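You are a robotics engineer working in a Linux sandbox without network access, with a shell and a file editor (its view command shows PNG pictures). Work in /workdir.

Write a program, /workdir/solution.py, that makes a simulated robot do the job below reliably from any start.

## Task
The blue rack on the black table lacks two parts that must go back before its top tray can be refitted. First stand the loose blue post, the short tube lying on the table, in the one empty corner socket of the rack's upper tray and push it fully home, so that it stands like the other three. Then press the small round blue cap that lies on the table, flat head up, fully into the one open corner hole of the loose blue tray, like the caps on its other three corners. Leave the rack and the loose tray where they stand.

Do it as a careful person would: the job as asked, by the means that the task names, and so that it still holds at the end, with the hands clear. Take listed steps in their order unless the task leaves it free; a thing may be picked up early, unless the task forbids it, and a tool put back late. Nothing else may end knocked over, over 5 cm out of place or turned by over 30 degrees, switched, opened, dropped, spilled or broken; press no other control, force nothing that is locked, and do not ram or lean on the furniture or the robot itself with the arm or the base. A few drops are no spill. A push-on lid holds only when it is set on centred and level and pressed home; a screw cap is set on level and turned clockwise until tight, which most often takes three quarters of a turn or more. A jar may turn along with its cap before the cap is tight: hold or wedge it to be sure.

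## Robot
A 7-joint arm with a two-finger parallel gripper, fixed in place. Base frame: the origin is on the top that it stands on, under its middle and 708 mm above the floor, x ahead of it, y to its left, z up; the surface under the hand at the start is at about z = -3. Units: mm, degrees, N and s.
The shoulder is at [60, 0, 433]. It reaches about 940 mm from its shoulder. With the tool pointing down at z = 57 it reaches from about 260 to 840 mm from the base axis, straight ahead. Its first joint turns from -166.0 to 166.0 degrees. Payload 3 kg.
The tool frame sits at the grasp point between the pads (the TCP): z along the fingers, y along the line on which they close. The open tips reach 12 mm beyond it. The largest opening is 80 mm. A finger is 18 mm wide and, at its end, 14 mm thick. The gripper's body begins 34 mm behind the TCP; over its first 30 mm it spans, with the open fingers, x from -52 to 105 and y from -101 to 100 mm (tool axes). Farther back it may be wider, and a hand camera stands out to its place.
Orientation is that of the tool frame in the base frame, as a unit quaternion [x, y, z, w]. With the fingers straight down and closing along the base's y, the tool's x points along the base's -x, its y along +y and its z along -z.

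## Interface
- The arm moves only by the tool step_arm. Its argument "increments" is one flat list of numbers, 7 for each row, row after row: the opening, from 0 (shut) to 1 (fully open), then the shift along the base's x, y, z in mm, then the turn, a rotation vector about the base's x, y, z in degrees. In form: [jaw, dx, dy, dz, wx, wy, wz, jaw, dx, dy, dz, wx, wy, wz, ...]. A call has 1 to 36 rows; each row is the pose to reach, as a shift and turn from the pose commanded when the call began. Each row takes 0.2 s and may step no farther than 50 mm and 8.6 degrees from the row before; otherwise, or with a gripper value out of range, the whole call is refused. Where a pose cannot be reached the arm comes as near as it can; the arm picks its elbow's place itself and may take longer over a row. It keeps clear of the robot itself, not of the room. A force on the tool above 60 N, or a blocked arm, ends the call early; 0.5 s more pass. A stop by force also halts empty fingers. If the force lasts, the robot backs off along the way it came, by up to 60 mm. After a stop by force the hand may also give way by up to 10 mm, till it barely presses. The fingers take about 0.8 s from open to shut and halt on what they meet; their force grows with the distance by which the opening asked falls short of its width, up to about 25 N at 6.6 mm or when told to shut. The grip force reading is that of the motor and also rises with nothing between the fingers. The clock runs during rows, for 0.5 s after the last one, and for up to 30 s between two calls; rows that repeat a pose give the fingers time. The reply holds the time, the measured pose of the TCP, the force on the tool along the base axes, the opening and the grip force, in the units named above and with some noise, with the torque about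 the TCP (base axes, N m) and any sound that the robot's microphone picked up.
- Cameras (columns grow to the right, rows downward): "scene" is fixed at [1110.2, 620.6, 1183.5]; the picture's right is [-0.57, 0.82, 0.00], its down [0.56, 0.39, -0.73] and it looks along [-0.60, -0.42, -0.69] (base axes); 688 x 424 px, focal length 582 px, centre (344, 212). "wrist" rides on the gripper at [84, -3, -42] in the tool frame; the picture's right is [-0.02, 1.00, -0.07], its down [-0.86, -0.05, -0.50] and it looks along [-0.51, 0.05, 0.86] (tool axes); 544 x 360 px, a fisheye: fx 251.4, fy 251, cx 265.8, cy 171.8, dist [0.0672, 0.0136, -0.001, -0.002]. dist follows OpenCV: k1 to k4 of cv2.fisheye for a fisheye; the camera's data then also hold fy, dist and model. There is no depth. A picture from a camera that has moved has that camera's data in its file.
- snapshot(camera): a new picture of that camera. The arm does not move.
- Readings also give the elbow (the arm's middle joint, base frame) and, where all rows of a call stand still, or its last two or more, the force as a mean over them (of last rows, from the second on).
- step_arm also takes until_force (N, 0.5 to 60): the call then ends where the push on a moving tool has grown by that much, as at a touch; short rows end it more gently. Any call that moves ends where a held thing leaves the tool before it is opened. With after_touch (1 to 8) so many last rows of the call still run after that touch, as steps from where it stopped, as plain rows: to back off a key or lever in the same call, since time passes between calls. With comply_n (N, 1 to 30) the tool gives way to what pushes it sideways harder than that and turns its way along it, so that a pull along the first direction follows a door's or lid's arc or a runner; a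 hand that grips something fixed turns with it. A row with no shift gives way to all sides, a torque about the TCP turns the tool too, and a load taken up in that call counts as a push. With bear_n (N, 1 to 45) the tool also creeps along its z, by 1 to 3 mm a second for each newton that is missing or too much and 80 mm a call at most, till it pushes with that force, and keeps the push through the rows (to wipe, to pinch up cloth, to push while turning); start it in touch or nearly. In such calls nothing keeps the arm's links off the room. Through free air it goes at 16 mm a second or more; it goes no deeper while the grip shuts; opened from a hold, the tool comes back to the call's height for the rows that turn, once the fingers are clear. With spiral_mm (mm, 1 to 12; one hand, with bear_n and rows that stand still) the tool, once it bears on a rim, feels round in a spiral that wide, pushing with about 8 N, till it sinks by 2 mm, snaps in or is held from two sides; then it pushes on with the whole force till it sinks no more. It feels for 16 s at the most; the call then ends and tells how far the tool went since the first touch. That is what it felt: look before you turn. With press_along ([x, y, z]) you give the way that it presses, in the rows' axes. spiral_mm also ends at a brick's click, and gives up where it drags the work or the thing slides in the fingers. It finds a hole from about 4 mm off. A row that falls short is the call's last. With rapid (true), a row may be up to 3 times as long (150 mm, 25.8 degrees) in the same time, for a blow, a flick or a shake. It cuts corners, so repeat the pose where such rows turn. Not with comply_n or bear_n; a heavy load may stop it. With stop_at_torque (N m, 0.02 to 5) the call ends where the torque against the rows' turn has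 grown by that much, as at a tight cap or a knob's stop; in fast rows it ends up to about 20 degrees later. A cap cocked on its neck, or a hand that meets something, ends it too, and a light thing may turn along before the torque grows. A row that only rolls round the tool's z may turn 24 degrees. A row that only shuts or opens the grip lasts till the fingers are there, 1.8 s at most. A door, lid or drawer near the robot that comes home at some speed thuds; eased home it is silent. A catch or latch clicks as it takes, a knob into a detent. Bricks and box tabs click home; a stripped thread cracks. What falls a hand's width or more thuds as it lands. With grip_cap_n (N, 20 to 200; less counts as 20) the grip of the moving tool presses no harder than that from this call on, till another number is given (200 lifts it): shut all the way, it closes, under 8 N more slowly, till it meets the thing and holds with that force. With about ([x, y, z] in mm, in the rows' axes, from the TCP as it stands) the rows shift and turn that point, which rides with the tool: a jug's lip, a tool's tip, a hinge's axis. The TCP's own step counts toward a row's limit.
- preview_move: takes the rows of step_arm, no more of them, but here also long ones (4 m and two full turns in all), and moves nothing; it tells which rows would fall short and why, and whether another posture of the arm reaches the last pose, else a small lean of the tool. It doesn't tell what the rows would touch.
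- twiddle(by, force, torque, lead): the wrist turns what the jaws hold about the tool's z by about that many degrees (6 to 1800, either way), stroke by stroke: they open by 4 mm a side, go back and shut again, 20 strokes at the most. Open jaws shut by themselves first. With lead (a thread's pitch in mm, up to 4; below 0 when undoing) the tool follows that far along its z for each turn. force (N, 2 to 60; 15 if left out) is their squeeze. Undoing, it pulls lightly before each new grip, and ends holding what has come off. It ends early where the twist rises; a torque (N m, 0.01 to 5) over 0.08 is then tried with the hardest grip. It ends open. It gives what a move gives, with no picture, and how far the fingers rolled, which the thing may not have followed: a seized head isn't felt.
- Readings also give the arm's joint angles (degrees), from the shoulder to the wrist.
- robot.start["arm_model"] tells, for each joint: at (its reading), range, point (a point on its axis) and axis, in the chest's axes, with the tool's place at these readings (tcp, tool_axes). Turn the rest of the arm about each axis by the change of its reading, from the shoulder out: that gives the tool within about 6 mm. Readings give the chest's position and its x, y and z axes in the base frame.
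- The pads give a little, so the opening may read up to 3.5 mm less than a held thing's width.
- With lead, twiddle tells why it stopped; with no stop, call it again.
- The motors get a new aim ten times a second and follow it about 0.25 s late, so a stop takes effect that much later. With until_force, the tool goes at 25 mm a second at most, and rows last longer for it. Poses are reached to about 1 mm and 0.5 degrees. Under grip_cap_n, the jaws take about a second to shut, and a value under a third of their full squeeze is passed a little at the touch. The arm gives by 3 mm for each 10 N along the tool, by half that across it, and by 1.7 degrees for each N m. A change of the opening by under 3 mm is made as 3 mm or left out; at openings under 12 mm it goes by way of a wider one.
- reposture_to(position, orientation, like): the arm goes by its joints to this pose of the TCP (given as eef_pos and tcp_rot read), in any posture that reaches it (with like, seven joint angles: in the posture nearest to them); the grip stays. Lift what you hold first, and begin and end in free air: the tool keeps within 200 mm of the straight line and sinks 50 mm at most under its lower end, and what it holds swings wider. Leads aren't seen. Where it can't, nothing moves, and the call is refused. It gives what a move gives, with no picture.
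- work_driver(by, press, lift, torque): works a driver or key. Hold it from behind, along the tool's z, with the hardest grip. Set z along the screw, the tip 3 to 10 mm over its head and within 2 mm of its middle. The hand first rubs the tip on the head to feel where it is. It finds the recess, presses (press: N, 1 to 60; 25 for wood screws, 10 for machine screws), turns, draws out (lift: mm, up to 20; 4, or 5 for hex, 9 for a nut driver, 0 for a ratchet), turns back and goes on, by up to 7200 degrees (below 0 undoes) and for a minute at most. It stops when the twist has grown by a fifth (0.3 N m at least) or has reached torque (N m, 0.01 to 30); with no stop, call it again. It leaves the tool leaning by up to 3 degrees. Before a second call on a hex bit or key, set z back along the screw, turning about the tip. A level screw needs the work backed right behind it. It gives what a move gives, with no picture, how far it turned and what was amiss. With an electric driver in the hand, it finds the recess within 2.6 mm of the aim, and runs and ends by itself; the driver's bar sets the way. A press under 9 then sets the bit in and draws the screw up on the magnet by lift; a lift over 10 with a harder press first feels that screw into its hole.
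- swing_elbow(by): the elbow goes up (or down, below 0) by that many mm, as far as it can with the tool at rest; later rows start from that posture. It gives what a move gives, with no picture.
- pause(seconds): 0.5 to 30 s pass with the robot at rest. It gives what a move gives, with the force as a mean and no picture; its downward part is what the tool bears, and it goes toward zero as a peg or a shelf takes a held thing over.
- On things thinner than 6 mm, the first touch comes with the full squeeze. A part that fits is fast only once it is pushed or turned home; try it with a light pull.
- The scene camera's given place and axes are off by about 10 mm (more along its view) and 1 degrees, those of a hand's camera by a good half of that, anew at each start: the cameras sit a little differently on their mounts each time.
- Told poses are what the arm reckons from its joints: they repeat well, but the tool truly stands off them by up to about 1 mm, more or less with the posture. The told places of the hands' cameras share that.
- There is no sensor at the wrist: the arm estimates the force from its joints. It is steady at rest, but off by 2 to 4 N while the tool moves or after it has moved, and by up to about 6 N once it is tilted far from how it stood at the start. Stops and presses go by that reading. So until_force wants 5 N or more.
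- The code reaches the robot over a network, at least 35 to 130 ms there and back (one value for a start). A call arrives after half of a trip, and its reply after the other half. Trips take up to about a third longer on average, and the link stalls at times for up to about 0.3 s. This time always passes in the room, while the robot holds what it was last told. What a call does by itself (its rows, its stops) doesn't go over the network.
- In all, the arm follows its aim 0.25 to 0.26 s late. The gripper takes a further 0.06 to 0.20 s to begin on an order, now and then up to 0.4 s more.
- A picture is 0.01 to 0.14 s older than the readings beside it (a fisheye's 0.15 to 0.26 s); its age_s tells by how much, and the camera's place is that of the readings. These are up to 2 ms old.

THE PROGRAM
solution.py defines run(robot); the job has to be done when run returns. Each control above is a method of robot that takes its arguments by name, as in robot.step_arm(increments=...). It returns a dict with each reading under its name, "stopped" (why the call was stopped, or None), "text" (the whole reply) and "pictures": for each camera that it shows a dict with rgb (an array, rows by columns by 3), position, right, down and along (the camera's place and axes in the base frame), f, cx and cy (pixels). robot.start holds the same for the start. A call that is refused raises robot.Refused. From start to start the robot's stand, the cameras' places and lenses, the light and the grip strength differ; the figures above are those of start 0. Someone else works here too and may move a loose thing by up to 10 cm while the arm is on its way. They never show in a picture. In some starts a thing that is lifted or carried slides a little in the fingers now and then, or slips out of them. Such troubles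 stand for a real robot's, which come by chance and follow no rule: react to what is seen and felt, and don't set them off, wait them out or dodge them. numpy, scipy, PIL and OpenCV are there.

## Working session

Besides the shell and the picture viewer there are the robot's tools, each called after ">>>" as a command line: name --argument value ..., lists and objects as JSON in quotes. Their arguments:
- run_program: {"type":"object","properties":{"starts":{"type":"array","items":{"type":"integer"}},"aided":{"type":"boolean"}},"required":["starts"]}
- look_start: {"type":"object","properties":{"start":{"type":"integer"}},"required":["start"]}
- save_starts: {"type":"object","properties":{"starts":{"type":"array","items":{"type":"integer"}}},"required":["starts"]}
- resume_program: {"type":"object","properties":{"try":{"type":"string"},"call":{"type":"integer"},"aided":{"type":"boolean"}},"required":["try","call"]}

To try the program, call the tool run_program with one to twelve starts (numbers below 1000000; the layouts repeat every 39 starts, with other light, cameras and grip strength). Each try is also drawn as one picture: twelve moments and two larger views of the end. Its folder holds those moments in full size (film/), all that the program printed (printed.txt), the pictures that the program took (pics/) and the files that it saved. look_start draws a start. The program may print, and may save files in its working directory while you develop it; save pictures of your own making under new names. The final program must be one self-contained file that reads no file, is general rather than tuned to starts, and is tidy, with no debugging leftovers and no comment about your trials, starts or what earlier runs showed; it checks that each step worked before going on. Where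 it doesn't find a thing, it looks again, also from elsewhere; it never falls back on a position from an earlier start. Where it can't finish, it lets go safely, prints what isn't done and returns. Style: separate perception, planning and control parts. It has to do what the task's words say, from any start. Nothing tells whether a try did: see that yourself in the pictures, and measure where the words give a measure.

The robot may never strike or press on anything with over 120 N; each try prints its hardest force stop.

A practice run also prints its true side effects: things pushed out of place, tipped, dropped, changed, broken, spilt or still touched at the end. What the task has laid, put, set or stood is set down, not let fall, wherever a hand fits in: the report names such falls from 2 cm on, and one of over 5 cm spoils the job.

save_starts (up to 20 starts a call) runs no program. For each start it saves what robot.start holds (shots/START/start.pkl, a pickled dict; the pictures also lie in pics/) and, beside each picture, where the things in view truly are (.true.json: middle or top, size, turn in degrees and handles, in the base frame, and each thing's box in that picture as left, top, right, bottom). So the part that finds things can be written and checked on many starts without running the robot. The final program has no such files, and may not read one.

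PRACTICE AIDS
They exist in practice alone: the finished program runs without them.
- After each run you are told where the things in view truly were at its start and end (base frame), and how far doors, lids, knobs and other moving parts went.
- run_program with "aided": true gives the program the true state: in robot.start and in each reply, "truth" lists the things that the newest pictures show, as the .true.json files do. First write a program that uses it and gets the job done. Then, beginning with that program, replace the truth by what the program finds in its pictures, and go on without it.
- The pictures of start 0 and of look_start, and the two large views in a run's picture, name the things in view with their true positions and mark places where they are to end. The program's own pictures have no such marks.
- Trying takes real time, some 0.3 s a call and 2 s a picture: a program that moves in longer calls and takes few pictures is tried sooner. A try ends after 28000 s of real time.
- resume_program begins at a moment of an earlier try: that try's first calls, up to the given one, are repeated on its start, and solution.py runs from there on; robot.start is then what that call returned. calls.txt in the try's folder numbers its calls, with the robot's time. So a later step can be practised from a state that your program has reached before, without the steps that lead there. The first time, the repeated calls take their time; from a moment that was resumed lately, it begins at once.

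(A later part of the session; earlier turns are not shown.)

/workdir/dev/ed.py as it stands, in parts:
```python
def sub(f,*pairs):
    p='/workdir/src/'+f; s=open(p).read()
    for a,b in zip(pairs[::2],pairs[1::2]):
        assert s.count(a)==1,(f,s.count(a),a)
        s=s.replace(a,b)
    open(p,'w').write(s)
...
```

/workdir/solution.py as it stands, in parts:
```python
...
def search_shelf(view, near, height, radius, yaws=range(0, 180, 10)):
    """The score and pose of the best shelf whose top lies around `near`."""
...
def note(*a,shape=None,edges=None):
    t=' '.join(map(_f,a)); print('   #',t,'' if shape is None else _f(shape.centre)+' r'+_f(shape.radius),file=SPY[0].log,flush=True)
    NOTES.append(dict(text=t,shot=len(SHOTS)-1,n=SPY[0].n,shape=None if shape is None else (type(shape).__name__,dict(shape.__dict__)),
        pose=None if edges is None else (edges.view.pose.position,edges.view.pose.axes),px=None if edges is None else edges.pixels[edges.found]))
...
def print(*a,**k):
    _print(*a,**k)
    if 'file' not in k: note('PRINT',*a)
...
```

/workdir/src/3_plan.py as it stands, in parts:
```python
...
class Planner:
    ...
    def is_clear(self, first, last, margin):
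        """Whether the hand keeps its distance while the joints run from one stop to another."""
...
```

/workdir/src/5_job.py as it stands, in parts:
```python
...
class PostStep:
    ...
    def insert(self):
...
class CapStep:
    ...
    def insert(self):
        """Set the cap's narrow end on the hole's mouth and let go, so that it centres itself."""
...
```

```bash
cd /workdir && cat src/3_plan.py
```

```text
# --------------------------------------------------------------------------
# Planning: free room
# --------------------------------------------------------------------------

def box_points(low, high, spacing=18.0):
    ticks = [np.linspace(a, b, int(np.ceil((b - a) / spacing)) + 1) for a, b in zip(low, high)]
    return np.stack(np.meshgrid(*ticks), axis=-1).reshape(-1, 3)


# The gripper's body, its plug, its camera and the wrist, in tool axes.
BODY_POINTS = np.vstack([box_points((-28, -101, -95), (28, 101, -34)),
                         box_points((-52, -25, -95), (-28, 25, -34)),
                         box_points((28, -28, -85), (110, 28, -34)),
                         box_points((-42, -42, -290), (42, 42, -95), 28.0)])
WRIST_RADIUS = 58.0


def fingers(gap):
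    finger = box_points((-FINGER_HALF_WIDTH, gap / 2, -34),
                        (FINGER_HALF_WIDTH, gap / 2 + 16, TIP_REACH), 9.0)
    return [finger, finger * [1, -1, 1]]


def hand_points(gap, post=None):
    """Points that stand for the hand and for a post that it holds, in tool axes."""
    load = [np.linspace(post.foot, post.head, 8)] if post else []
    return np.vstack([BODY_POINTS, *fingers(gap), *load])


@dataclass
class Block:
    """An upright box that stands on the table: the pose of its top and its half widths."""
    top: Pose
    half: tuple

    def distance(self, points):
        local = self.top.to_local(points)
        beyond = np.column_stack([abs(local[:, :2]) - self.half, local[:, 2]])
        outside = np.linalg.norm(np.maximum(beyond, 0), axis=1)
        return (outside + np.minimum(beyond.max(axis=1), 0)).min()


ROBOT_STAND = Block(Pose(np.array([-35.0, 45.0, 100.0]), np.eye(3)), (185.0, 177.0))


@dataclass(frozen=True)
class Layout:
    """The table's height, the rack, the loose tray and the rack's corner that has no post."""
    table: float
    rack: Shelf
    tray: Shelf
    vacant: int = None

    @property
    def sockets(self):
        """The rack's corners that hold a post."""
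        return [corner for index, corner in enumerate(self.rack.corners()) if index != self.vacant]

    @cached_property
    def blocks(self):
        shelves = [Block(shelf.frame, CORNERS[0] + BOSS_RADIUS)
                   for shelf in (self.rack, self.tray)]
        posts = [Block(Pose(corner + UP * (POST_LENGTH - SOCKET_DEPTH), np.eye(3)), (10, 10))
                 for corner in self.sockets]
        return shelves + posts + [ROBOT_STAND]

    @cached_property
    def rack_front(self):
        """The middle and outward normal of the rack's side that faces the loose tray."""
        corners = self.rack.corners()
        middles = (corners + np.roll(corners, 1, axis=0)) / 2
        normals = unit(middles - self.rack.top)
        side = np.argmax(normals @ (self.tray.top - self.rack.top))
        return middles[side], normals[side]

    @property
    def work_spot(self):
        return at_height((self.rack.top + self.tray.top) / 2, self.table)

    def solids(self):
        posts = [column(corner, POST_LENGTH - SOCKET_DEPTH, POST_RADIUS) for corner in self.sockets]
        return self.rack.solids() + self.tray.solids() + posts

    def clearance(self, points):
        return min(block.distance(points) for block in self.blocks)

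    def before_rack(self, point):
        """How far a point keeps from the room beside and behind the rack, which is not surveyed."""
        middle, normal = self.rack_front
        return (point - middle) @ normal

    def on_table_at(self, table):
        rack, tray = (replace(shelf, top=shelf.top + UP * (table - self.table))
                      for shelf in (self.rack, self.tray))
        return replace(self, table=table, rack=rack, tray=tray)


# --------------------------------------------------------------------------
# Planning: postures, routes, viewpoints and grasps
# --------------------------------------------------------------------------

class Kinematics:
    """The arm's model."""

    def __init__(self, start):
        model = start["arm_model"]
        chest = Pose(np.array(start["chest position"]), np.array(start["chest axes"]).T)
        self.home = np.array(model["at"])
        self.low, self.high = np.array(model["range"]).T
        self.pivots = chest.to_base(model["point"])
        self.axes = unit(model["axis"]) @ chest.axes.T
        self.cross = np.array([np.cross(np.eye(3), axis) for axis in self.axes])
        self.tool = Pose(chest.to_base(model["tcp"]), chest.axes @ np.array(model["tool_axes"]).T)

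    def forward(self, joints):
        """The tool's pose, the elbow's place and three points across the wrist."""
        angles = np.radians(joints - self.home)[:, None, None]
        turns = (np.eye(3) + np.sin(angles) * self.cross
                 + (1 - np.cos(angles)) * self.cross @ self.cross)
        links = [Pose(np.zeros(3), np.eye(3))]
        for turn, pivot in zip(turns, self.pivots):
            axes = links[-1].axes @ turn
            links.append(Pose(links[-1].to_base(pivot) - axes @ pivot, axes))
        tool = Pose(links[7].to_base(self.tool.position), links[7].axes @ self.tool.axes)
        wrist = self.pivots[5] + np.outer([-70, 0, 70], self.axes[5])
        return tool, links[3].to_base(self.pivots[3]), links[5].to_base(wrist)

    def margins(self, joints):
        return np.minimum(joints - self.low, self.high - joints)

    def toward_base(self, point):
        return unit(level(self.pivots[0] - point))


@dataclass
class Stop:
    """A tool pose, the joints that give it, and how awkward that posture is."""
    pose: Pose
    joints: np.ndarray
    cost: float = 0.0

    @property
    def reachable(self):
        return np.isfinite(self.cost)


def tightness(room):
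    return np.maximum(25 - room, 0) ** 2 / 100


class Planner:
    """Plans from the arm's present joints, for a layout and the points that move with the hand."""

    def __init__(self, kinematics, layout, joints, points):
        self.kinematics, self.layout, self.joints, self.points = kinematics, layout, joints, points

    def solve(self, pose, seed, near, pull):
        """A posture off the joints' limits, with the elbow high and before the rack."""
        arm = self.kinematics

        def residuals(joints):
            tool, elbow, _ = arm.forward(joints)
            return np.concatenate([
                tool.position - pose.position, 200 * (tool.axes - pose.axes).ravel(),
                np.maximum(24 - arm.margins(joints), 0) / 7, (joints - near) * pull,
                [(800 - elbow[2]) / 300, max(170 - self.layout.before_rack(elbow), 0) / 30]])

        fit = least_squares(residuals, np.clip(seed, arm.low + 1, arm.high - 1),
                            bounds=(arm.low, arm.high), ftol=1e-3, max_nfev=60)
        room = self.wrist_room(arm.forward(fit.x)[2])
        if np.linalg.norm(fit.fun[:12]) > 2 or arm.margins(fit.x).min() < 3 or room < 5:
            return Stop(pose, fit.x, np.inf)
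        return Stop(pose, fit.x, fit.cost + tightness(room))

    def posture(self, pose):
        """The best of all postures for a pose."""
        facing = bearing(-self.kinematics.toward_base(pose.position))
        seeds = [self.joints] + [np.array([facing, 25, 0, 140, twist, 25, roll])
                                 for twist in (-90, 0, 90) for roll in (-130, 40)]
        return min((self.solve(pose, seed, self.joints, 1 / 150) for seed in seeds),
                   key=lambda stop: stop.cost)

    def beside(self, joints, pose):
        """The posture for a pose that is most like the given one."""
        return self.solve(pose, joints, joints, 1 / 20)

    def above(self, stop, height):
        return self.beside(stop.joints, stop.pose.shifted(UP * height))

    def room(self, pose):
        swept = pose.to_base(self.points)
        return min(self.layout.clearance(swept), swept[:, 2].min() - self.layout.table)

    def wrist_room(self, wrist):
        return self.layout.clearance(wrist) - WRIST_RADIUS

    def is_clear(self, first, last, margin):
        """Whether the hand keeps its distance while the joints run from one stop to another."""
        span = abs(last.joints - first.joints).max()
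        shares = np.linspace(0, 1, 3 + int(span / 2.5))
        sweep = map(self.kinematics.forward, np.linspace(first.joints, last.joints, len(shares)))
        rooms = np.array([min(self.room(tool), self.wrist_room(wrist)) for tool, _, wrist in sweep])
        near_ends = np.minimum(rooms[0] + shares * span / 4, rooms[-1] + shares[::-1] * span / 4)
        return np.all(rooms >= np.minimum(margin, near_ends - 5))

    def waypoints(self, start, goal, count):
        """Free stops over a move and over the open table, for `count` postures along the way."""
        spot = self.layout.work_spot
        outward = -self.kinematics.toward_base(spot)
        stops = []
        for joints, own in zip(np.linspace(start.joints, goal.joints, count),
                               np.linspace(start.pose.position, goal.pose.position, count)):
            places = [own + UP * rise for rise in (40, 130, 260)]
            places += [spot + UP * rise + outward * out
                       for rise, out in ((170, 60), (320, 60), (470, 60), (250, 180), (550, 180))]
            poses = [Pose(place, self.kinematics.forward(joints)[0].axes) for place in places]
            stops += [self.beside(joints, pose) for pose in poses if self.room(pose) > SAFE_ROOM]
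        return [stop for stop in stops
                if stop.reachable and self.kinematics.margins(stop.joints).min() > 8]

    def shortest_way(self, stops, margin):
        """The shortest clear way from the first of some stops to the last, or None."""
        queue, visited = [(0.0, (0,))], set()
        while queue:
            length, path = heapq.heappop(queue)
            last = stops[path[-1]]
            if path[-1] in visited or (visited and not self.is_clear(stops[path[-2]], last, margin)):
                continue
            if last is stops[-1]:
                return [stops[index] for index in path[1:]]
            visited.add(path[-1])
            for index, stop in enumerate(stops):
                leg = 30 + np.linalg.norm(stop.joints - last.joints)
                heapq.heappush(queue, (length + leg, path + (index,)))
        return None

    def route(self, goal):
        """Stops that lead to the goal clear of the things on the table."""
        if not goal.reachable:
            raise Setback("a pose is out of the arm's reach")
        start = Stop(self.kinematics.forward(self.joints)[0], self.joints)
        if self.is_clear(start, goal, SAFE_ROOM):
            return [goal]
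        for count, margin in ((3, SAFE_ROOM), (5, SAFE_ROOM), (7, SAFE_ROOM / 2)):
            if way := self.shortest_way([start, *self.waypoints(start, goal, count), goal], margin):
                return way
        raise Setback("there is no clear way for the arm")

    def off_rack(self, ahead, along):
        """A level shift out from the rack's front, and along it away from the robot."""
        middle, normal = self.layout.rack_front
        edge = np.cross(UP, normal)
        return ahead * normal - along * edge * np.sign(edge @ self.kinematics.toward_base(middle))

    def viewpoint(self, camera, target, axes, distance, aside):
        """A free stop from which the hand camera sees the target `aside` (degrees), or None."""
        sight = unit([*np.tan(np.radians(aside)), 1.0])
        for extra in (0, 30, 80, 160, 260):
            pose = Pose(target - axes @ camera.to_base(sight * (distance + extra)), axes)
            if self.room(pose) > 18 and (stop := self.posture(pose)).reachable:
                return stop
        return None

    def best_approach(self, poses, height, penalties=0.0):
        """Of some poses, the index of the one best reached from above, and the stop over it."""
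        rooms = np.array([self.layout.clearance(pose.to_base(self.points)) for pose in poses])
        penalties = penalties + tightness(rooms)
        least, choice = np.inf, None
        for index in np.argsort(penalties):
            if rooms[index] > 2 and penalties[index] < least:
                low = self.posture(poses[index])
                high = self.above(low, height)
                if high.reachable and penalties[index] + low.cost < least:
                    least, choice = penalties[index] + low.cost, (index, high)
        if choice is None:
            raise Setback("there is no room for the hand")
        return choice

    def over(self, point, height, sides=range(0, 360, 30)):
        """The best stop with the fingertips pointing down at a point from some height."""
        poses = [Pose(point + UP * (TIP_REACH + 10), hand_axes(side)) for side in sides]
        # A press aims below the point, and the robot takes no aim that lies in its own stand.
        rooms = [ROBOT_STAND.distance(pose.to_base(self.points) - 35 * UP) for pose in poses]
        return self.best_approach(poses, height - 10, tightness(np.array(rooms)))[1]

    def post_grasp(self, post, height):
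        """The best grip on a lying post, and the stop above it."""
        grips = [PostGrip(axis, distance, skew) for axis in (post.axis, -post.axis)
                 for distance in POST_GRIPS for skew in (0, -20, 20)]
        penalties = np.array([abs(grip.distance - POST_GRIPS[0]) / 8 + abs(grip.skew) / 6
                              for grip in grips])
        index, stop = self.best_approach([grip.pose(post) for grip in grips], height, penalties)
        return grips[index], stop

    def post_insertion(self, held, socket, height):
        """The best stop outside the rack's corner that holds the post upright over the socket."""
        turns = np.arange(-45, 46, 15)
        poses = [upright_pose(held, socket, socket.outward + turn) for turn in turns]
        return self.best_approach(poses, height, abs(turns) / 90)[1]


@dataclass
class PostGrip:
    """A grip on a lying post: the way to its head, the distance from its foot, the hand's skew."""
    headward: np.ndarray
    distance: float
    skew: float

    def orient(self, post):
        return post if post.axis @ self.headward > 0 else post.reversed()

    def pose(self, post):
        """Upright fingers with their tips on the table: deep in the pads the post stays put."""
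        post = self.orient(post)
        place = post.foot + post.axis * self.distance + UP * (TIP_REACH - POST_RADIUS)
        return Pose(place, hand_axes(bearing(-post.axis) + self.skew))


def upright_pose(held, socket, side):
    """The tool pose that stands the held post on the socket's mouth, from the bearing `side`."""
    axes = hand_axes(side, -90.0)
    axis = axes @ held.axis
    axes = rotation(unit(np.cross(axis, UP)) * angle_between(axis, UP)) @ axes
    return Pose(socket.centre - axes @ held.foot, axes)


def other_sides(sides, pose, apart):
    """Those of some bearings for the hand's camera that differ from its bearing at a pose."""
    return [side for side in sides if angle_between(heading(side), pose.axes[:, 0]) > apart]


def search_pattern(side, spacing, count):
    """Level offsets around a spot, nearest first, reaching farthest along the bearing `side`."""
    cells = [(a + b / 2, b * 0.87) for a in range(-4, 5) for b in range(-4, 5)]
    cells.sort(key=lambda cell: np.hypot(cell[0], 1.2 * cell[1]))
    return [spacing * (a * heading(side) + b * heading(side + 90)) for a, b in cells[:count]]
```

```bash
cd /workdir && cat src/5_job.py; cat dev/log.py
```

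```text
# --------------------------------------------------------------------------
# The job: moving about and looking
# --------------------------------------------------------------------------

class Worker:
    """The arm with its cameras, and what it has learnt about the work place."""

    # How far the camera is before the rack's front, along it and over it.
    SEARCH_VIEWS = ((110, 110, 210), (150, 60, 180), (120, 170, 260), (110, 20, 230),
                    (110, 90, 380), (110, 0, 380))
    # The hand's turn and lean, the camera's distance, and where the target is in the picture.
    CALIBRATION_VIEWS = ((-80, -15, 150, (0, -22)), (-80, 15, 125, (0, 10)),
                         (0, 15, 135, (-28, 0)), (90, 15, 135, (28, 0)),
                         (170, 10, 125, (0, 8)), (170, -10, 220, (0, -18)))

    def __init__(self, robot):
        self.arm = Arm(robot)
        told, tool = View(robot.start["pictures"]["wrist"]).told, self.arm.pose
        self.camera = Pose(tool.to_local(told.position), tool.axes.T @ told.axes)
        self.mount = np.zeros(6)
        self.layout = None
        self.overview = None
        self.held_post = None

    def planner(self, with_load=True):
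        points = hand_points(self.arm.gap, self.held_post if with_load else None)
        return Planner(self.arm.kinematics, self.layout, self.arm.joints, points)

    def travel(self, goal):
        for stop in self.planner().route(goal):
            self.arm.swing(stop)

    def look(self):
        view = View(self.arm.picture("wrist")).mounted(self.mount)
        view.fingers = [self.arm.pose.to_base(finger) for finger in fingers(self.arm.gap)]
        return view

    def look_from(self, side, target, lean, distance, aside=(0, 0)):
        """A view with the hand's camera toward the bearing `side`, or None if there is no room."""
        stop = self.planner().viewpoint(self.camera, target, hand_axes(side, lean), distance, aside)
        if stop is None:
            return None
        self.travel(stop)
        return self.look()

    def look_at(self, target, turn, *viewpoint):
        """A view from `turn` degrees round from the robot's side."""
        side = bearing(self.arm.kinematics.toward_base(target)) + turn
        return self.look_from(side, target, *viewpoint)

    def look_down(self, target, distance):
        """A view from above whose long side runs from the loose tray to the rack."""
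        across = np.cross(UP, self.layout.rack.top - self.layout.tray.top)
        across *= np.sign(across @ self.arm.kinematics.toward_base(self.layout.work_spot))
        return self.look_from(bearing(across), target, 26, distance)

    def covers(self, view):
        return self.layout.solids() + view.fingers

    def find_layout(self):
        """Find the rack and the loose tray, and bring the hand out over the open table."""
        for shift in ((0, 0, 0), (0, 0, 60), (0, 100, 0), (0, -200, 0)):
            if any(shift):
                self.arm.step(np.array(shift), stride=5.0, until_force=10)
            for camera in ("scene", "wrist"):
                if shelves := find_shelves(View(self.arm.picture(camera)), TABLE_GUESS):
                    self.layout = Layout(TABLE_GUESS, *shelves)
                    if self.layout.before_rack(self.arm.pose.position) < 150:
                        self.arm.move(self.arm.pose.shifted(self.planner().off_rack(70, 70)))
                    return
        raise Setback("the rack and the loose tray were not found")

    def survey(self):
        """Look down on the table between the rack and the loose tray, and refit them both."""
        if self.layout is None:
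            self.find_layout()
        self.arm.set_gap(MAX_GAP)
        layout = self.layout
        view = self.look_down(layout.work_spot, 500)
        if view is None:
            raise Setback("the hand cannot get over the table")
        fits = [search_shelf(view, shelf.top, shelf.height, 120.0, shelf.yaw + np.arange(-30, 31, 10))
                for shelf in (layout.rack, layout.tray)]
        note("shelves", [score for score, _ in fits])
        if min(score for score, _ in fits) < 0.45:
            self.layout = None
            raise Setback("the rack and the loose tray are not where they seemed to be")
        self.layout = replace(layout, rack=fits[0][1], tray=fits[1][1])
        self.overview = view

    def find_socket(self):
        """The hole on which two views from before the rack agree, and its edges in them."""
        rack, (middle, _) = self.layout.rack, self.layout.rack_front
        guesses = [Hole(corner, rack.outward(index)) for index, corner in enumerate(rack.corners())]
        seen = []
        for ahead, along, over in self.SEARCH_VIEWS:
            view = self.look_down(middle + self.planner().off_rack(ahead, along), over)
            if view and (found := locate_hole(view, guesses, 32)):
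                hole, edges = found
                note("corner", edges.agreement(hole), shape=hole, edges=edges)
                for other, other_edges in seen:
                    if np.linalg.norm(hole.centre - other.centre) < 8:
                        return hole, [other_edges, edges]
                seen.append(found)
        raise Setback("no empty socket was found")

    def measure_socket(self):
        """Look at the rack's empty socket from all round, which also shows how the camera sits."""
        socket, sightings = self.find_socket()
        vacant = self.layout.rack.corner_at(socket.centre)
        self.layout = replace(self.layout, vacant=vacant)
        for viewpoint in self.CALIBRATION_VIEWS:
            view = self.look_at(socket.centre, *viewpoint)
            if view and (found := locate_hole(view, [socket], 40 / len(sightings))):
                note("socket", found[1].agreement(found[0]), shape=found[0], edges=found[1])
                sightings.append(found[1])
                self.mount, socket = calibrate(sightings, socket)
        sightings = [Edges(edges.view.mounted(self.mount), socket, 2.5) for edges in sightings]
        self.mount, socket = calibrate(sightings, socket)
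        note("calibrated", self.mount, [edges.agreement(socket) for edges in sightings], shape=socket)
        if sum(edges.agreement(socket) > 0.6 for edges in sightings) < 5:
            self.mount = np.zeros(6)
            raise Setback("the views of the socket do not agree")
        self.layout = replace(self.layout, rack=self.layout.rack.pinned(vacant, socket.centre))
        return socket

    def find_loose(self, spot, name):
        """Where a part lies on the table: from the overview, or else from other places."""
        middle = self.layout.work_spot
        likeness, part = spot(self.overview, middle, 350, self.covers(self.overview))
        note("find", name, likeness, shape=part)
        places = [middle + 200 * heading(angle) for angle in range(0, 360, 60)] + [middle]
        while likeness < PART_LIKENESS:
            if not places:
                raise Setback(f"the {name} was not found")
            place = places.pop()
            if self.layout.before_rack(place) > 60 and (view := self.look_at(place, 0, 15, 330)):
                likeness, part = spot(view, place, 300, self.covers(view))
                note("find", name, likeness, shape=part)
        return part

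    def touch_table(self, goal):
        """Lower the upright fingers to the table at a pose, which gives the table's height."""
        arm = self.arm
        start = Pose(at_height(goal.position, self.layout.table + TIP_REACH + 32), goal.axes)
        arm.settle(start, tolerance=0.8)
        if arm.feel_down(22, 10, stride=4.0) or not arm.feel_down(22, TOUCH_FORCE):
            raise Setback("the fingers did not come down on the table")
        self.layout = self.layout.on_table_at(arm.height - TIP_REACH)

    def press(self, home, tolerance):
        """Press a part down with the shut fingers; returns how far its top stays over `home`."""
        arm = self.arm
        arm.set_gap(0)
        self.travel(self.planner().over(home, 40))
        for force in PRESS_FORCES:
            arm.move(Pose(home + UP * (TIP_REACH + 16), arm.pose.axes))
            touched = arm.feel_down(26 + force / 2, force) or arm.push > 2 * TOUCH_FORCE
            excess = arm.height - TIP_REACH - home[2] if touched else -np.inf
            note("pressed", excess, arm.reading["contact_force"], arm.heard_snap)
            if excess < tolerance:
                break
        arm.rise(55)
        return excess

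    def lay_down(self, pose):
        """Set what the hand holds down on the table at a pose, and let go."""
        self.travel(self.planner().best_approach([pose], 70)[1])
        self.arm.move(pose.shifted(UP * 30))
        self.arm.feel_down(36, TOUCH_FORCE, stride=2.0)
        self.arm.set_gap(GRASP_GAP)
        self.held_post = None
        self.arm.rise(70)


# --------------------------------------------------------------------------
# The job: its two steps
# --------------------------------------------------------------------------

class PostStep:
    """Stands the loose post in the rack's empty socket."""

    aim = "standing the post in the rack's empty socket"

    def __init__(self, worker):
        self.worker, self.arm = worker, worker.arm
        self.socket = None
        self.taken_from = None
        self.placed = False

    def attempt(self):
        if not self.placed:
            self.worker.survey()
            self.socket = self.socket or self.worker.measure_socket()
            self.pick(self.worker.find_loose(spot_post, "post"))
            self.insert()
        self.push_home()

    def pick(self, post):
        worker, arm = self.worker, self.arm
        arm.set_gap(GRASP_GAP)
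        for _ in range(4):
            grip, stop = worker.planner().post_grasp(post, 70)
            worker.travel(stop)
            view = worker.look()
            near = at_height(post.centre, worker.layout.table)
            likeness, post = spot_post(view, near, 120, worker.covers(view))
            post, edges = fit_lying_post(view, post)
            note("post", likeness, edges.agreement(post), grip, shape=post, edges=edges)
            if likeness < PART_LIKENESS or edges.agreement(post) < 0.5:
                raise Setback("the post is not where it was seen")
            if grip.pose(post).lines_up_with(stop.pose):
                break
        else:
            raise Setback("the post does not lie still")
        worker.touch_table(grip.pose(post))
        self.taken_from = arm.pose
        arm.set_gap(0)
        if abs(arm.gap - 2 * POST_RADIUS) > 4:
            arm.set_gap(GRASP_GAP)
            raise Setback("the fingers missed the post")
        self.gauge_camera(grip)
        arm.rise(70)

    def gauge_camera(self, grip):
        """While the gripped post lies on the table its depth is known; set the camera's by it."""
        worker = self.worker
        foot = np.array([grip.distance, 0.0, TIP_REACH - POST_RADIUS])
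        worker.held_post = HeldPost(foot, np.array([-1.0, 0.0, 0.0]), shown=grip.distance - 18)
        self.measure_grip()
        seen, axes = worker.held_post.foot, worker.camera.axes[:, ::2]
        shift = np.linalg.solve(axes[1:], (foot - seen)[1:])
        note("gauge", shift)
        worker.mount[:3:2] += shift
        worker.held_post.foot = seen + axes @ shift

    def measure_grip(self):
        """See how the post lies in the fingers."""
        worker, arm = self.worker, self.arm
        view = worker.look()
        if not arm.holds_something:
            raise Setback("the post slipped out of the fingers")
        post, edges = fit_held_post(view, worker.held_post.carried(arm.pose), arm.pose)
        note("held", edges.agreement(post), post.carried(arm.pose.inverse()), shape=post, edges=edges)
        if edges.agreement(post, 1.5) < 0.5:
            raise Setback("the post has shifted too far in the fingers")
        worker.held_post = post.carried(arm.pose.inverse())

    def peck(self, mouth, offsets):
        """Lower the post at some offsets from a pose until it sinks in; tells whether it did."""
        arm = self.arm
        rim = mouth.position[2]
        for offset in offsets:
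            arm.settle(Pose(at_height(mouth.position + offset, rim + 5), mouth.axes))
            arm.sink(rim - SOCKET_DEPTH - 8, 3 * TOUCH_FORCE)
            note("peck", offset, mouth.position[2] - arm.height, arm.reading["contact_force"], arm.heard_snap)
            if not arm.holds_something:
                raise Setback("the post slipped out of the fingers")
            if arm.heard_snap or rim - arm.height > SOCKET_DEPTH / 2:
                return True
            rim = max(rim, arm.height)
            arm.rise(rim + 5 - arm.height)
        return False

    def insert(self):
        worker, arm = self.worker, self.arm
        self.socket.centre[2] = worker.layout.rack.top[2]
        stop = worker.planner(with_load=False).post_insertion(worker.held_post, self.socket, 60)
        side = bearing(-stop.pose.axes[:, 2])
        worker.travel(stop)
        self.measure_grip()
        for count in (1, 7, 19):
            arm.move(upright_pose(worker.held_post, self.socket, side).shifted(UP * 16))
            self.measure_grip()
            mouth = upright_pose(worker.held_post, self.socket, side)
            if self.peck(mouth, search_pattern(side, 1.4, count)):
                break
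        else:
            self.socket = None
            raise Setback("the post does not go into the socket")
        arm.set_gap(GRASP_GAP)
        self.placed, worker.held_post = True, None
        worker.layout = replace(worker.layout, vacant=None)
        arm.step(30 * heading(side) + 30 * UP)
        arm.check_free_run()
        arm.rise(70)

    def push_home(self):
        home = self.socket.centre + UP * (POST_LENGTH - SOCKET_DEPTH)
        excess = self.worker.press(home, POST_TOLERANCE)
        if excess < -8:
            self.placed, self.socket = False, None
            raise Setback("the post is not in the socket")
        if excess > POST_TOLERANCE:
            raise Setback("the post is not fully home")


class CapStep:
    """Presses the loose cap into the loose tray's open hole."""

    aim = "pressing the cap into the loose tray's open hole"

    def __init__(self, worker):
        self.worker, self.arm = worker, worker.arm
        self.hole = None
        self.taken_from = None
        self.placed = False

    def attempt(self):
        if not self.placed:
            self.worker.survey()
            self.pick(self.worker.find_loose(spot_cap, "cap"))
            self.hole = self.find_hole()
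            self.insert()
        self.push_home()
        self.arm.rise(110)

    def pick(self, cap):
        worker, arm = self.worker, self.arm
        arm.set_gap(GRASP_GAP)
        sides = np.arange(0, 360, 30)
        for _ in range(4):
            stop = worker.planner().over(cap.centre, 50, sides)
            worker.travel(stop)
            view = worker.look()
            near = at_height(cap.centre, worker.layout.table)
            likeness, seen = spot_cap(view, near, 120, worker.covers(view))
            seen, edges = fit_cap(view, seen)
            note("cap", likeness, edges.agreement(seen), shape=seen, edges=edges)
            if likeness < PART_LIKENESS or edges.agreement(seen) < 0.6:
                sides = other_sides(sides, stop.pose, 40)
                continue
            cap, grasp = seen, Pose(seen.centre, stop.pose.axes)
            if grasp.lines_up_with(stop.pose):
                break
        else:
            raise Setback("the cap is not where it was seen")
        worker.touch_table(grasp)
        top = view.cast(cap.centre, worker.layout.table + CAP_HEIGHT)
        arm.settle(Pose(top + UP * (TIP_REACH + CAP_STICK_OUT - CAP_HEIGHT), grasp.axes))
        self.taken_from = arm.pose
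        arm.set_gap(0)
        if abs(arm.gap - 2 * CAP_RADIUS) > 4:
            arm.set_gap(GRASP_GAP)
            raise Setback("the fingers missed the cap")
        arm.rise(60)

    def inspect(self, guess):
        """Go over a corner of the tray; returns where it is and whether its hole is open."""
        worker = self.worker
        sides = guess.outward + np.arange(140, 221, 20)
        for _ in range(2):
            stop = worker.planner().over(guess.centre, 45, sides)
            worker.travel(stop)
            view = worker.look()
            likeness, boss, edges = locate_boss(view, guess, 30)
            darkness = corner_darkness(view, boss.centre)
            note("hole", likeness, edges.agreement(boss), darkness, shape=boss, edges=edges)
            if likeness > PART_LIKENESS and edges.agreement(boss) > 0.5:
                return boss, darkness > OPEN_DARKNESS
            sides = other_sides(sides, stop.pose, 30)
        raise Setback("the tray's corner is not where it was seen")

    def find_hole(self):
        """Inspect the tray's corners, those first that look open in the overview."""
        tray = self.worker.layout.tray
        darkness = [corner_darkness(self.worker.overview, corner) for corner in tray.corners(2)]
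        note("darkness", darkness)
        for index in np.argsort(darkness)[::-1]:
            boss, is_open = self.inspect(Boss(tray.corners()[index], tray.outward(index)))
            if is_open:
                return boss
        raise Setback("no open corner was found")

    def insert(self):
        """Set the cap's narrow end on the hole's mouth and let go, so that it centres itself."""
        arm = self.arm
        mouth = Pose(self.hole.centre + UP * (TIP_REACH + CAP_STICK_OUT),
                     hand_axes(bearing(arm.pose.axes[:, 0])))
        arm.settle(mouth.shifted(UP * 6))
        arm.sink(mouth.position[2] + 1, 1.5 * TOUCH_FORCE)
        note("peck", level(arm.pose.position - mouth.position), mouth.position[2] - arm.height, arm.reading["contact_force"], arm.heard_snap)
        if not arm.holds_something:
            raise Setback("the cap slipped out of the fingers")
        if arm.height > mouth.position[2] + CAP_LEAD_IN:
            raise Setback("the cap met something over the hole")
        arm.set_gap(2 * CAP_RADIUS + 6)
        self.placed = True
        arm.rise(45)

    def push_home(self):
        """Press the cap down, and see that it sits where the fingers pressed."""
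        home = self.hole.shifted(UP * CAP_HEAD)
        excess = self.worker.press(home.centre, CAP_TOLERANCE)
        seen, is_open = self.inspect(home)
        drift = level(seen.centre - home.centre)
        self.hole = self.hole.shifted(drift)
        if is_open:
            self.placed = False
            raise Setback("the cap is not in the hole")
        if excess > CAP_TOLERANCE or np.linalg.norm(drift) > CAP_RADIUS / 2:
            raise Setback("the cap is not fully home")


def clear_hand(worker, step):
    """After a setback: lift the hand, and put what it holds back where it was taken from."""
    arm = worker.arm
    if not arm.holds_something:
        worker.held_post = None
    if worker.layout and worker.planner().room(arm.pose) < SAFE_ROOM:
        arm.rise(50)
    if arm.holds_something:
        worker.lay_down(step.taken_from)


def let_go(arm):
    """Set what the hand still holds down on whatever is under it."""
    if arm.holds_something:
        arm.feel_down(arm.height, 2 * TOUCH_FORCE, stride=4.0)
        arm.set_gap(GRASP_GAP)
        arm.step(-50 * arm.pose.axes[:, 2], until_force=2 * TOUCH_FORCE)


def carry_out(worker, step):
    """Try a step until it works, but not on after a second collision; tells whether it worked."""
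    collisions = 0
    for attempt in range(ATTEMPTS + 1):
        try:
            if attempt:
                clear_hand(worker, step)
            if attempt < ATTEMPTS:
                step.attempt()
                return True
        except Setback as setback:
            print(f"Setback in {step.aim}: {setback}.")
            collisions += isinstance(setback, Collision)
            if collisions == 2:
                break
    with suppress(Setback):
        let_go(worker.arm)
    return False


def run(robot):
    worker = Worker(robot)
    steps = [PostStep(worker), CapStep(worker)]
    while steps and carry_out(worker, steps[0]):
        steps.pop(0)
    for step in steps:
        print(f"Not done: {step.aim}.")
    if not steps:
        print("The post and the cap are home.")

# ---- development wrapper
import pickle, time as _time, traceback as _tb
np.set_printoptions(suppress=True, precision=2, linewidth=300)
SHOTS=[]; NOTES=[]; SPY=[]
def _f(a):
    if isinstance(a,(float,np.floating)): return f'{a:.2f}'
    if isinstance(a,list): return '['+' '.join(map(_f,a))+']'
    return ' '.join(str(a).replace('array','').replace('np.float64','').split())
def note(*a,shape=None,edges=None):
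    t=' '.join(map(_f,a)); print('   #',t,'' if shape is None else _f(shape.centre)+' r'+_f(shape.radius),file=SPY[0].log,flush=True)
    NOTES.append(dict(text=t,shot=len(SHOTS)-1,n=SPY[0].n,shape=None if shape is None else (type(shape).__name__,dict(shape.__dict__)),
        pose=None if edges is None else (edges.view.pose.position,edges.view.pose.axes),px=None if edges is None else edges.pixels[edges.found]))
_print=print
def print(*a,**k):
    _print(*a,**k)
    if 'file' not in k: note('PRINT',*a)
class Spy:
    def __init__(s, robot):
        s._r=robot; s.start=robot.start; s.Refused=robot.Refused; s.last=robot.start; s.tag=''; s.log=open('log.txt','w'); s.n=0
    def __getattr__(s,name):
        f=getattr(s._r,name)
        def call(**kw):
            s.n+=1
            try: r=f(**kw)
            except s.Refused as e:
                note('REFUSED',name,e,{k:np.round(v).tolist() for k,v in kw.items() if k in('position','like')}); raise
            if name=='snapshot':
                tag=s.tag or [x.name for x in _tb.extract_stack() if x.name not in('call','picture','look','look_at','<genexpr>','<listcomp>')][-1]
                SHOTS.append(dict(tag=tag,n=s.n,reply=r,last={k:v for k,v in s.last.items() if k!='pictures'})); print(s.n,'snap',tag,file=s.log,flush=True)
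            else:
                s.last=r
                ex={k:(np.round(v).astype(int).tolist() if k=='like' else v) for k,v in kw.items() if k not in('increments','position','orientation','seconds')}
                if 'increments' in kw: ex['d']=np.round(kw['increments'][-6:-3],1).tolist()
                snd=[l for l in r['text'].split('\n') if 'sound' in l or 'heard' in l]
                print(s.n,name[:5],r['time'],r['eef_pos'],'F',r['contact_force'],'g',r['finger_gap'],'q',np.round(r['joint angles']).astype(int).tolist(),ex,(r['stopped'] or '')[:75],*snd,file=s.log,flush=True)
            return r
        return call
_run=run
def run(robot):
    spy=Spy(robot); SPY.append(spy)
    try: _run(spy)
    finally:
        pickle.dump(SHOTS,open('shots.pkl','wb')); pickle.dump(NOTES,open('notes.pkl','wb')); pickle.dump(robot.start,open('start.pkl','wb'))
```

```bash
cd /workdir && cat > dev/final.sh <<'EOF'
#!/bin/bash
cd /workdir
cat src/0_head.py src/1_coarse.py src/2_fine.py src/2_parts.py src/3_plan.py src/4_control.py src/5_job.py | grep -v '^\s*note(' > solution.py
python3 -m py_compile solution.py
EOF
chmod +x dev/final.sh && dev/final.sh && wc solution.py && awk 'length>100{print FILENAME": "FNR": "length}' solution.py; python3 -m pyflakes solution.py 2>&1 | head; python3 -m pycodestyle --max-line-length=100 solution.py 2>&1 | head
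python3 - <<'EOF'
import ast,re,collections
s=open('/workdir/solution.py').read()
t=ast.parse(s)
names=[]
for n in ast.walk(t):
    if isinstance(n,(ast.FunctionDef,ast.ClassDef)): names.append(n.name)
    if isinstance(n,ast.Assign):
        for x in n.targets:
            for y in ast.walk(x):
                if isinstance(y,ast.Name): names.append(y.id)
                if isinstance(y,ast.Attribute): names.append(y.attr)
    if isinstance(n,(ast.Import,ast.ImportFrom)):
        for a in n.names: names.append(a.asname or a.name)
for k in sorted(set(names)):
    if len(re.findall(r'\b'+re.escape(k)+r'\b',s))<2: print('unused',k)
# unused locals / args per function
for f in ast.walk(t):
    if isinstance(f,ast.FunctionDef):
        st=set(); ld=set()
        for y in ast.walk(f):
            if isinstance(y,ast.Name): (st if isinstance(y.ctx,ast.Store) else ld).add(y.id)
        st|={a.arg for a in f.args.args}
        u=st-ld-{'_','self'}
        if u: print(f.name,f.lineno,u)
EOF
grep -n "note\|print(" solution.py; cat dev/ed.py
```

```text
 1608  7458 67885 solution.py
solution.py: 932: 101
solution.py: 1253: 102
python3.13: No module named pyflakes
python3.13: No module named pycodestyle
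arc 424 {'eye'}
edge_strength 428 {'blue_slope', 'rough'}
edge_strength 507 {'blue_slope', 'rough'}
1591:            print(f"Setback in {step.aim}: {setback}.")
1606:        print(f"Not done: {step.aim}.")
1608:        print("The post and the cap are home.")
def sub(f,*pairs):
    p='/workdir/src/'+f; s=open(p).read()
    for a,b in zip(pairs[::2],pairs[1::2]):
        assert s.count(a)==1,(f,s.count(a),a)
        s=s.replace(a,b)
    open(p,'w').write(s)
def cut(f,a,b,new):
    p='/workdir/src/'+f; s=open(p).read(); i=s.index(a); j=s.index(b,i) if b else len(s)
    open(p,'w').write(s[:i]+new+s[j:])
```

```bash
cd /workdir && python3 - <<'EOF'
import sys; sys.path.insert(0,'dev')
from ed import *
sub('3_plan.py','''            last = stops[path[-1]]
            if path[-1] in visited or (visited and not self.is_clear(stops[path[-2]], last, margin)):
                continue
''','''            if path[-1] in visited:
                continue
            last = stops[path[-1]]
            if len(path) > 1 and not self.is_clear(stops[path[-2]], last, margin):
                continue
''')
sub('5_job.py','''        fits = [search_shelf(view, shelf.top, shelf.height, 120.0, shelf.yaw + np.arange(-30, 31, 10))
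''','''        turns = np.arange(-30, 31, 10)
        fits = [search_shelf(view, shelf.top, shelf.height, 120.0, shelf.yaw + turns)
''')
EOF
dev/final.sh && awk 'length>100{print FILENAME": "FNR": "length}' solution.py; grep -n -B3 -A1 '^# ---' solution.py | sed -n 1,200p | grep -c . ; python3 - <<'EOF'
import re
s=open('/workdir/solution.py').read()
print('triple blank',len(re.findall(r'\n\n\n\n',s)), 'trailing ws',len(re.findall(r' +\n',s)))
for m in re.finditer(r'\n(\n*)(def |class |@dataclass|# -{70,}\n# \w)',s):
    if len(m.group(1))!=2:
        ln=s[:m.end()].count('\n'); prev=s[:m.start()].splitlines()[-1]
        if not prev.startswith('@'): print(ln,len(m.group(1)),prev)
EOF
md5sum solution.py; cp solution.py dev/final_v1.py
```

```text
83
triple blank 0 trailing ws 0
68 1 # --------------------------------------------------------------------------
134 1 # --------------------------------------------------------------------------
272 1 # --------------------------------------------------------------------------
388 1 # --------------------------------------------------------------------------
582 1 # --------------------------------------------------------------------------
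709 1 # --------------------------------------------------------------------------
806 1 # --------------------------------------------------------------------------
1049 1 # --------------------------------------------------------------------------
1177 1 # --------------------------------------------------------------------------
1346 1 # --------------------------------------------------------------------------
f45d6120189966a979d825ce32903641  solution.py
```

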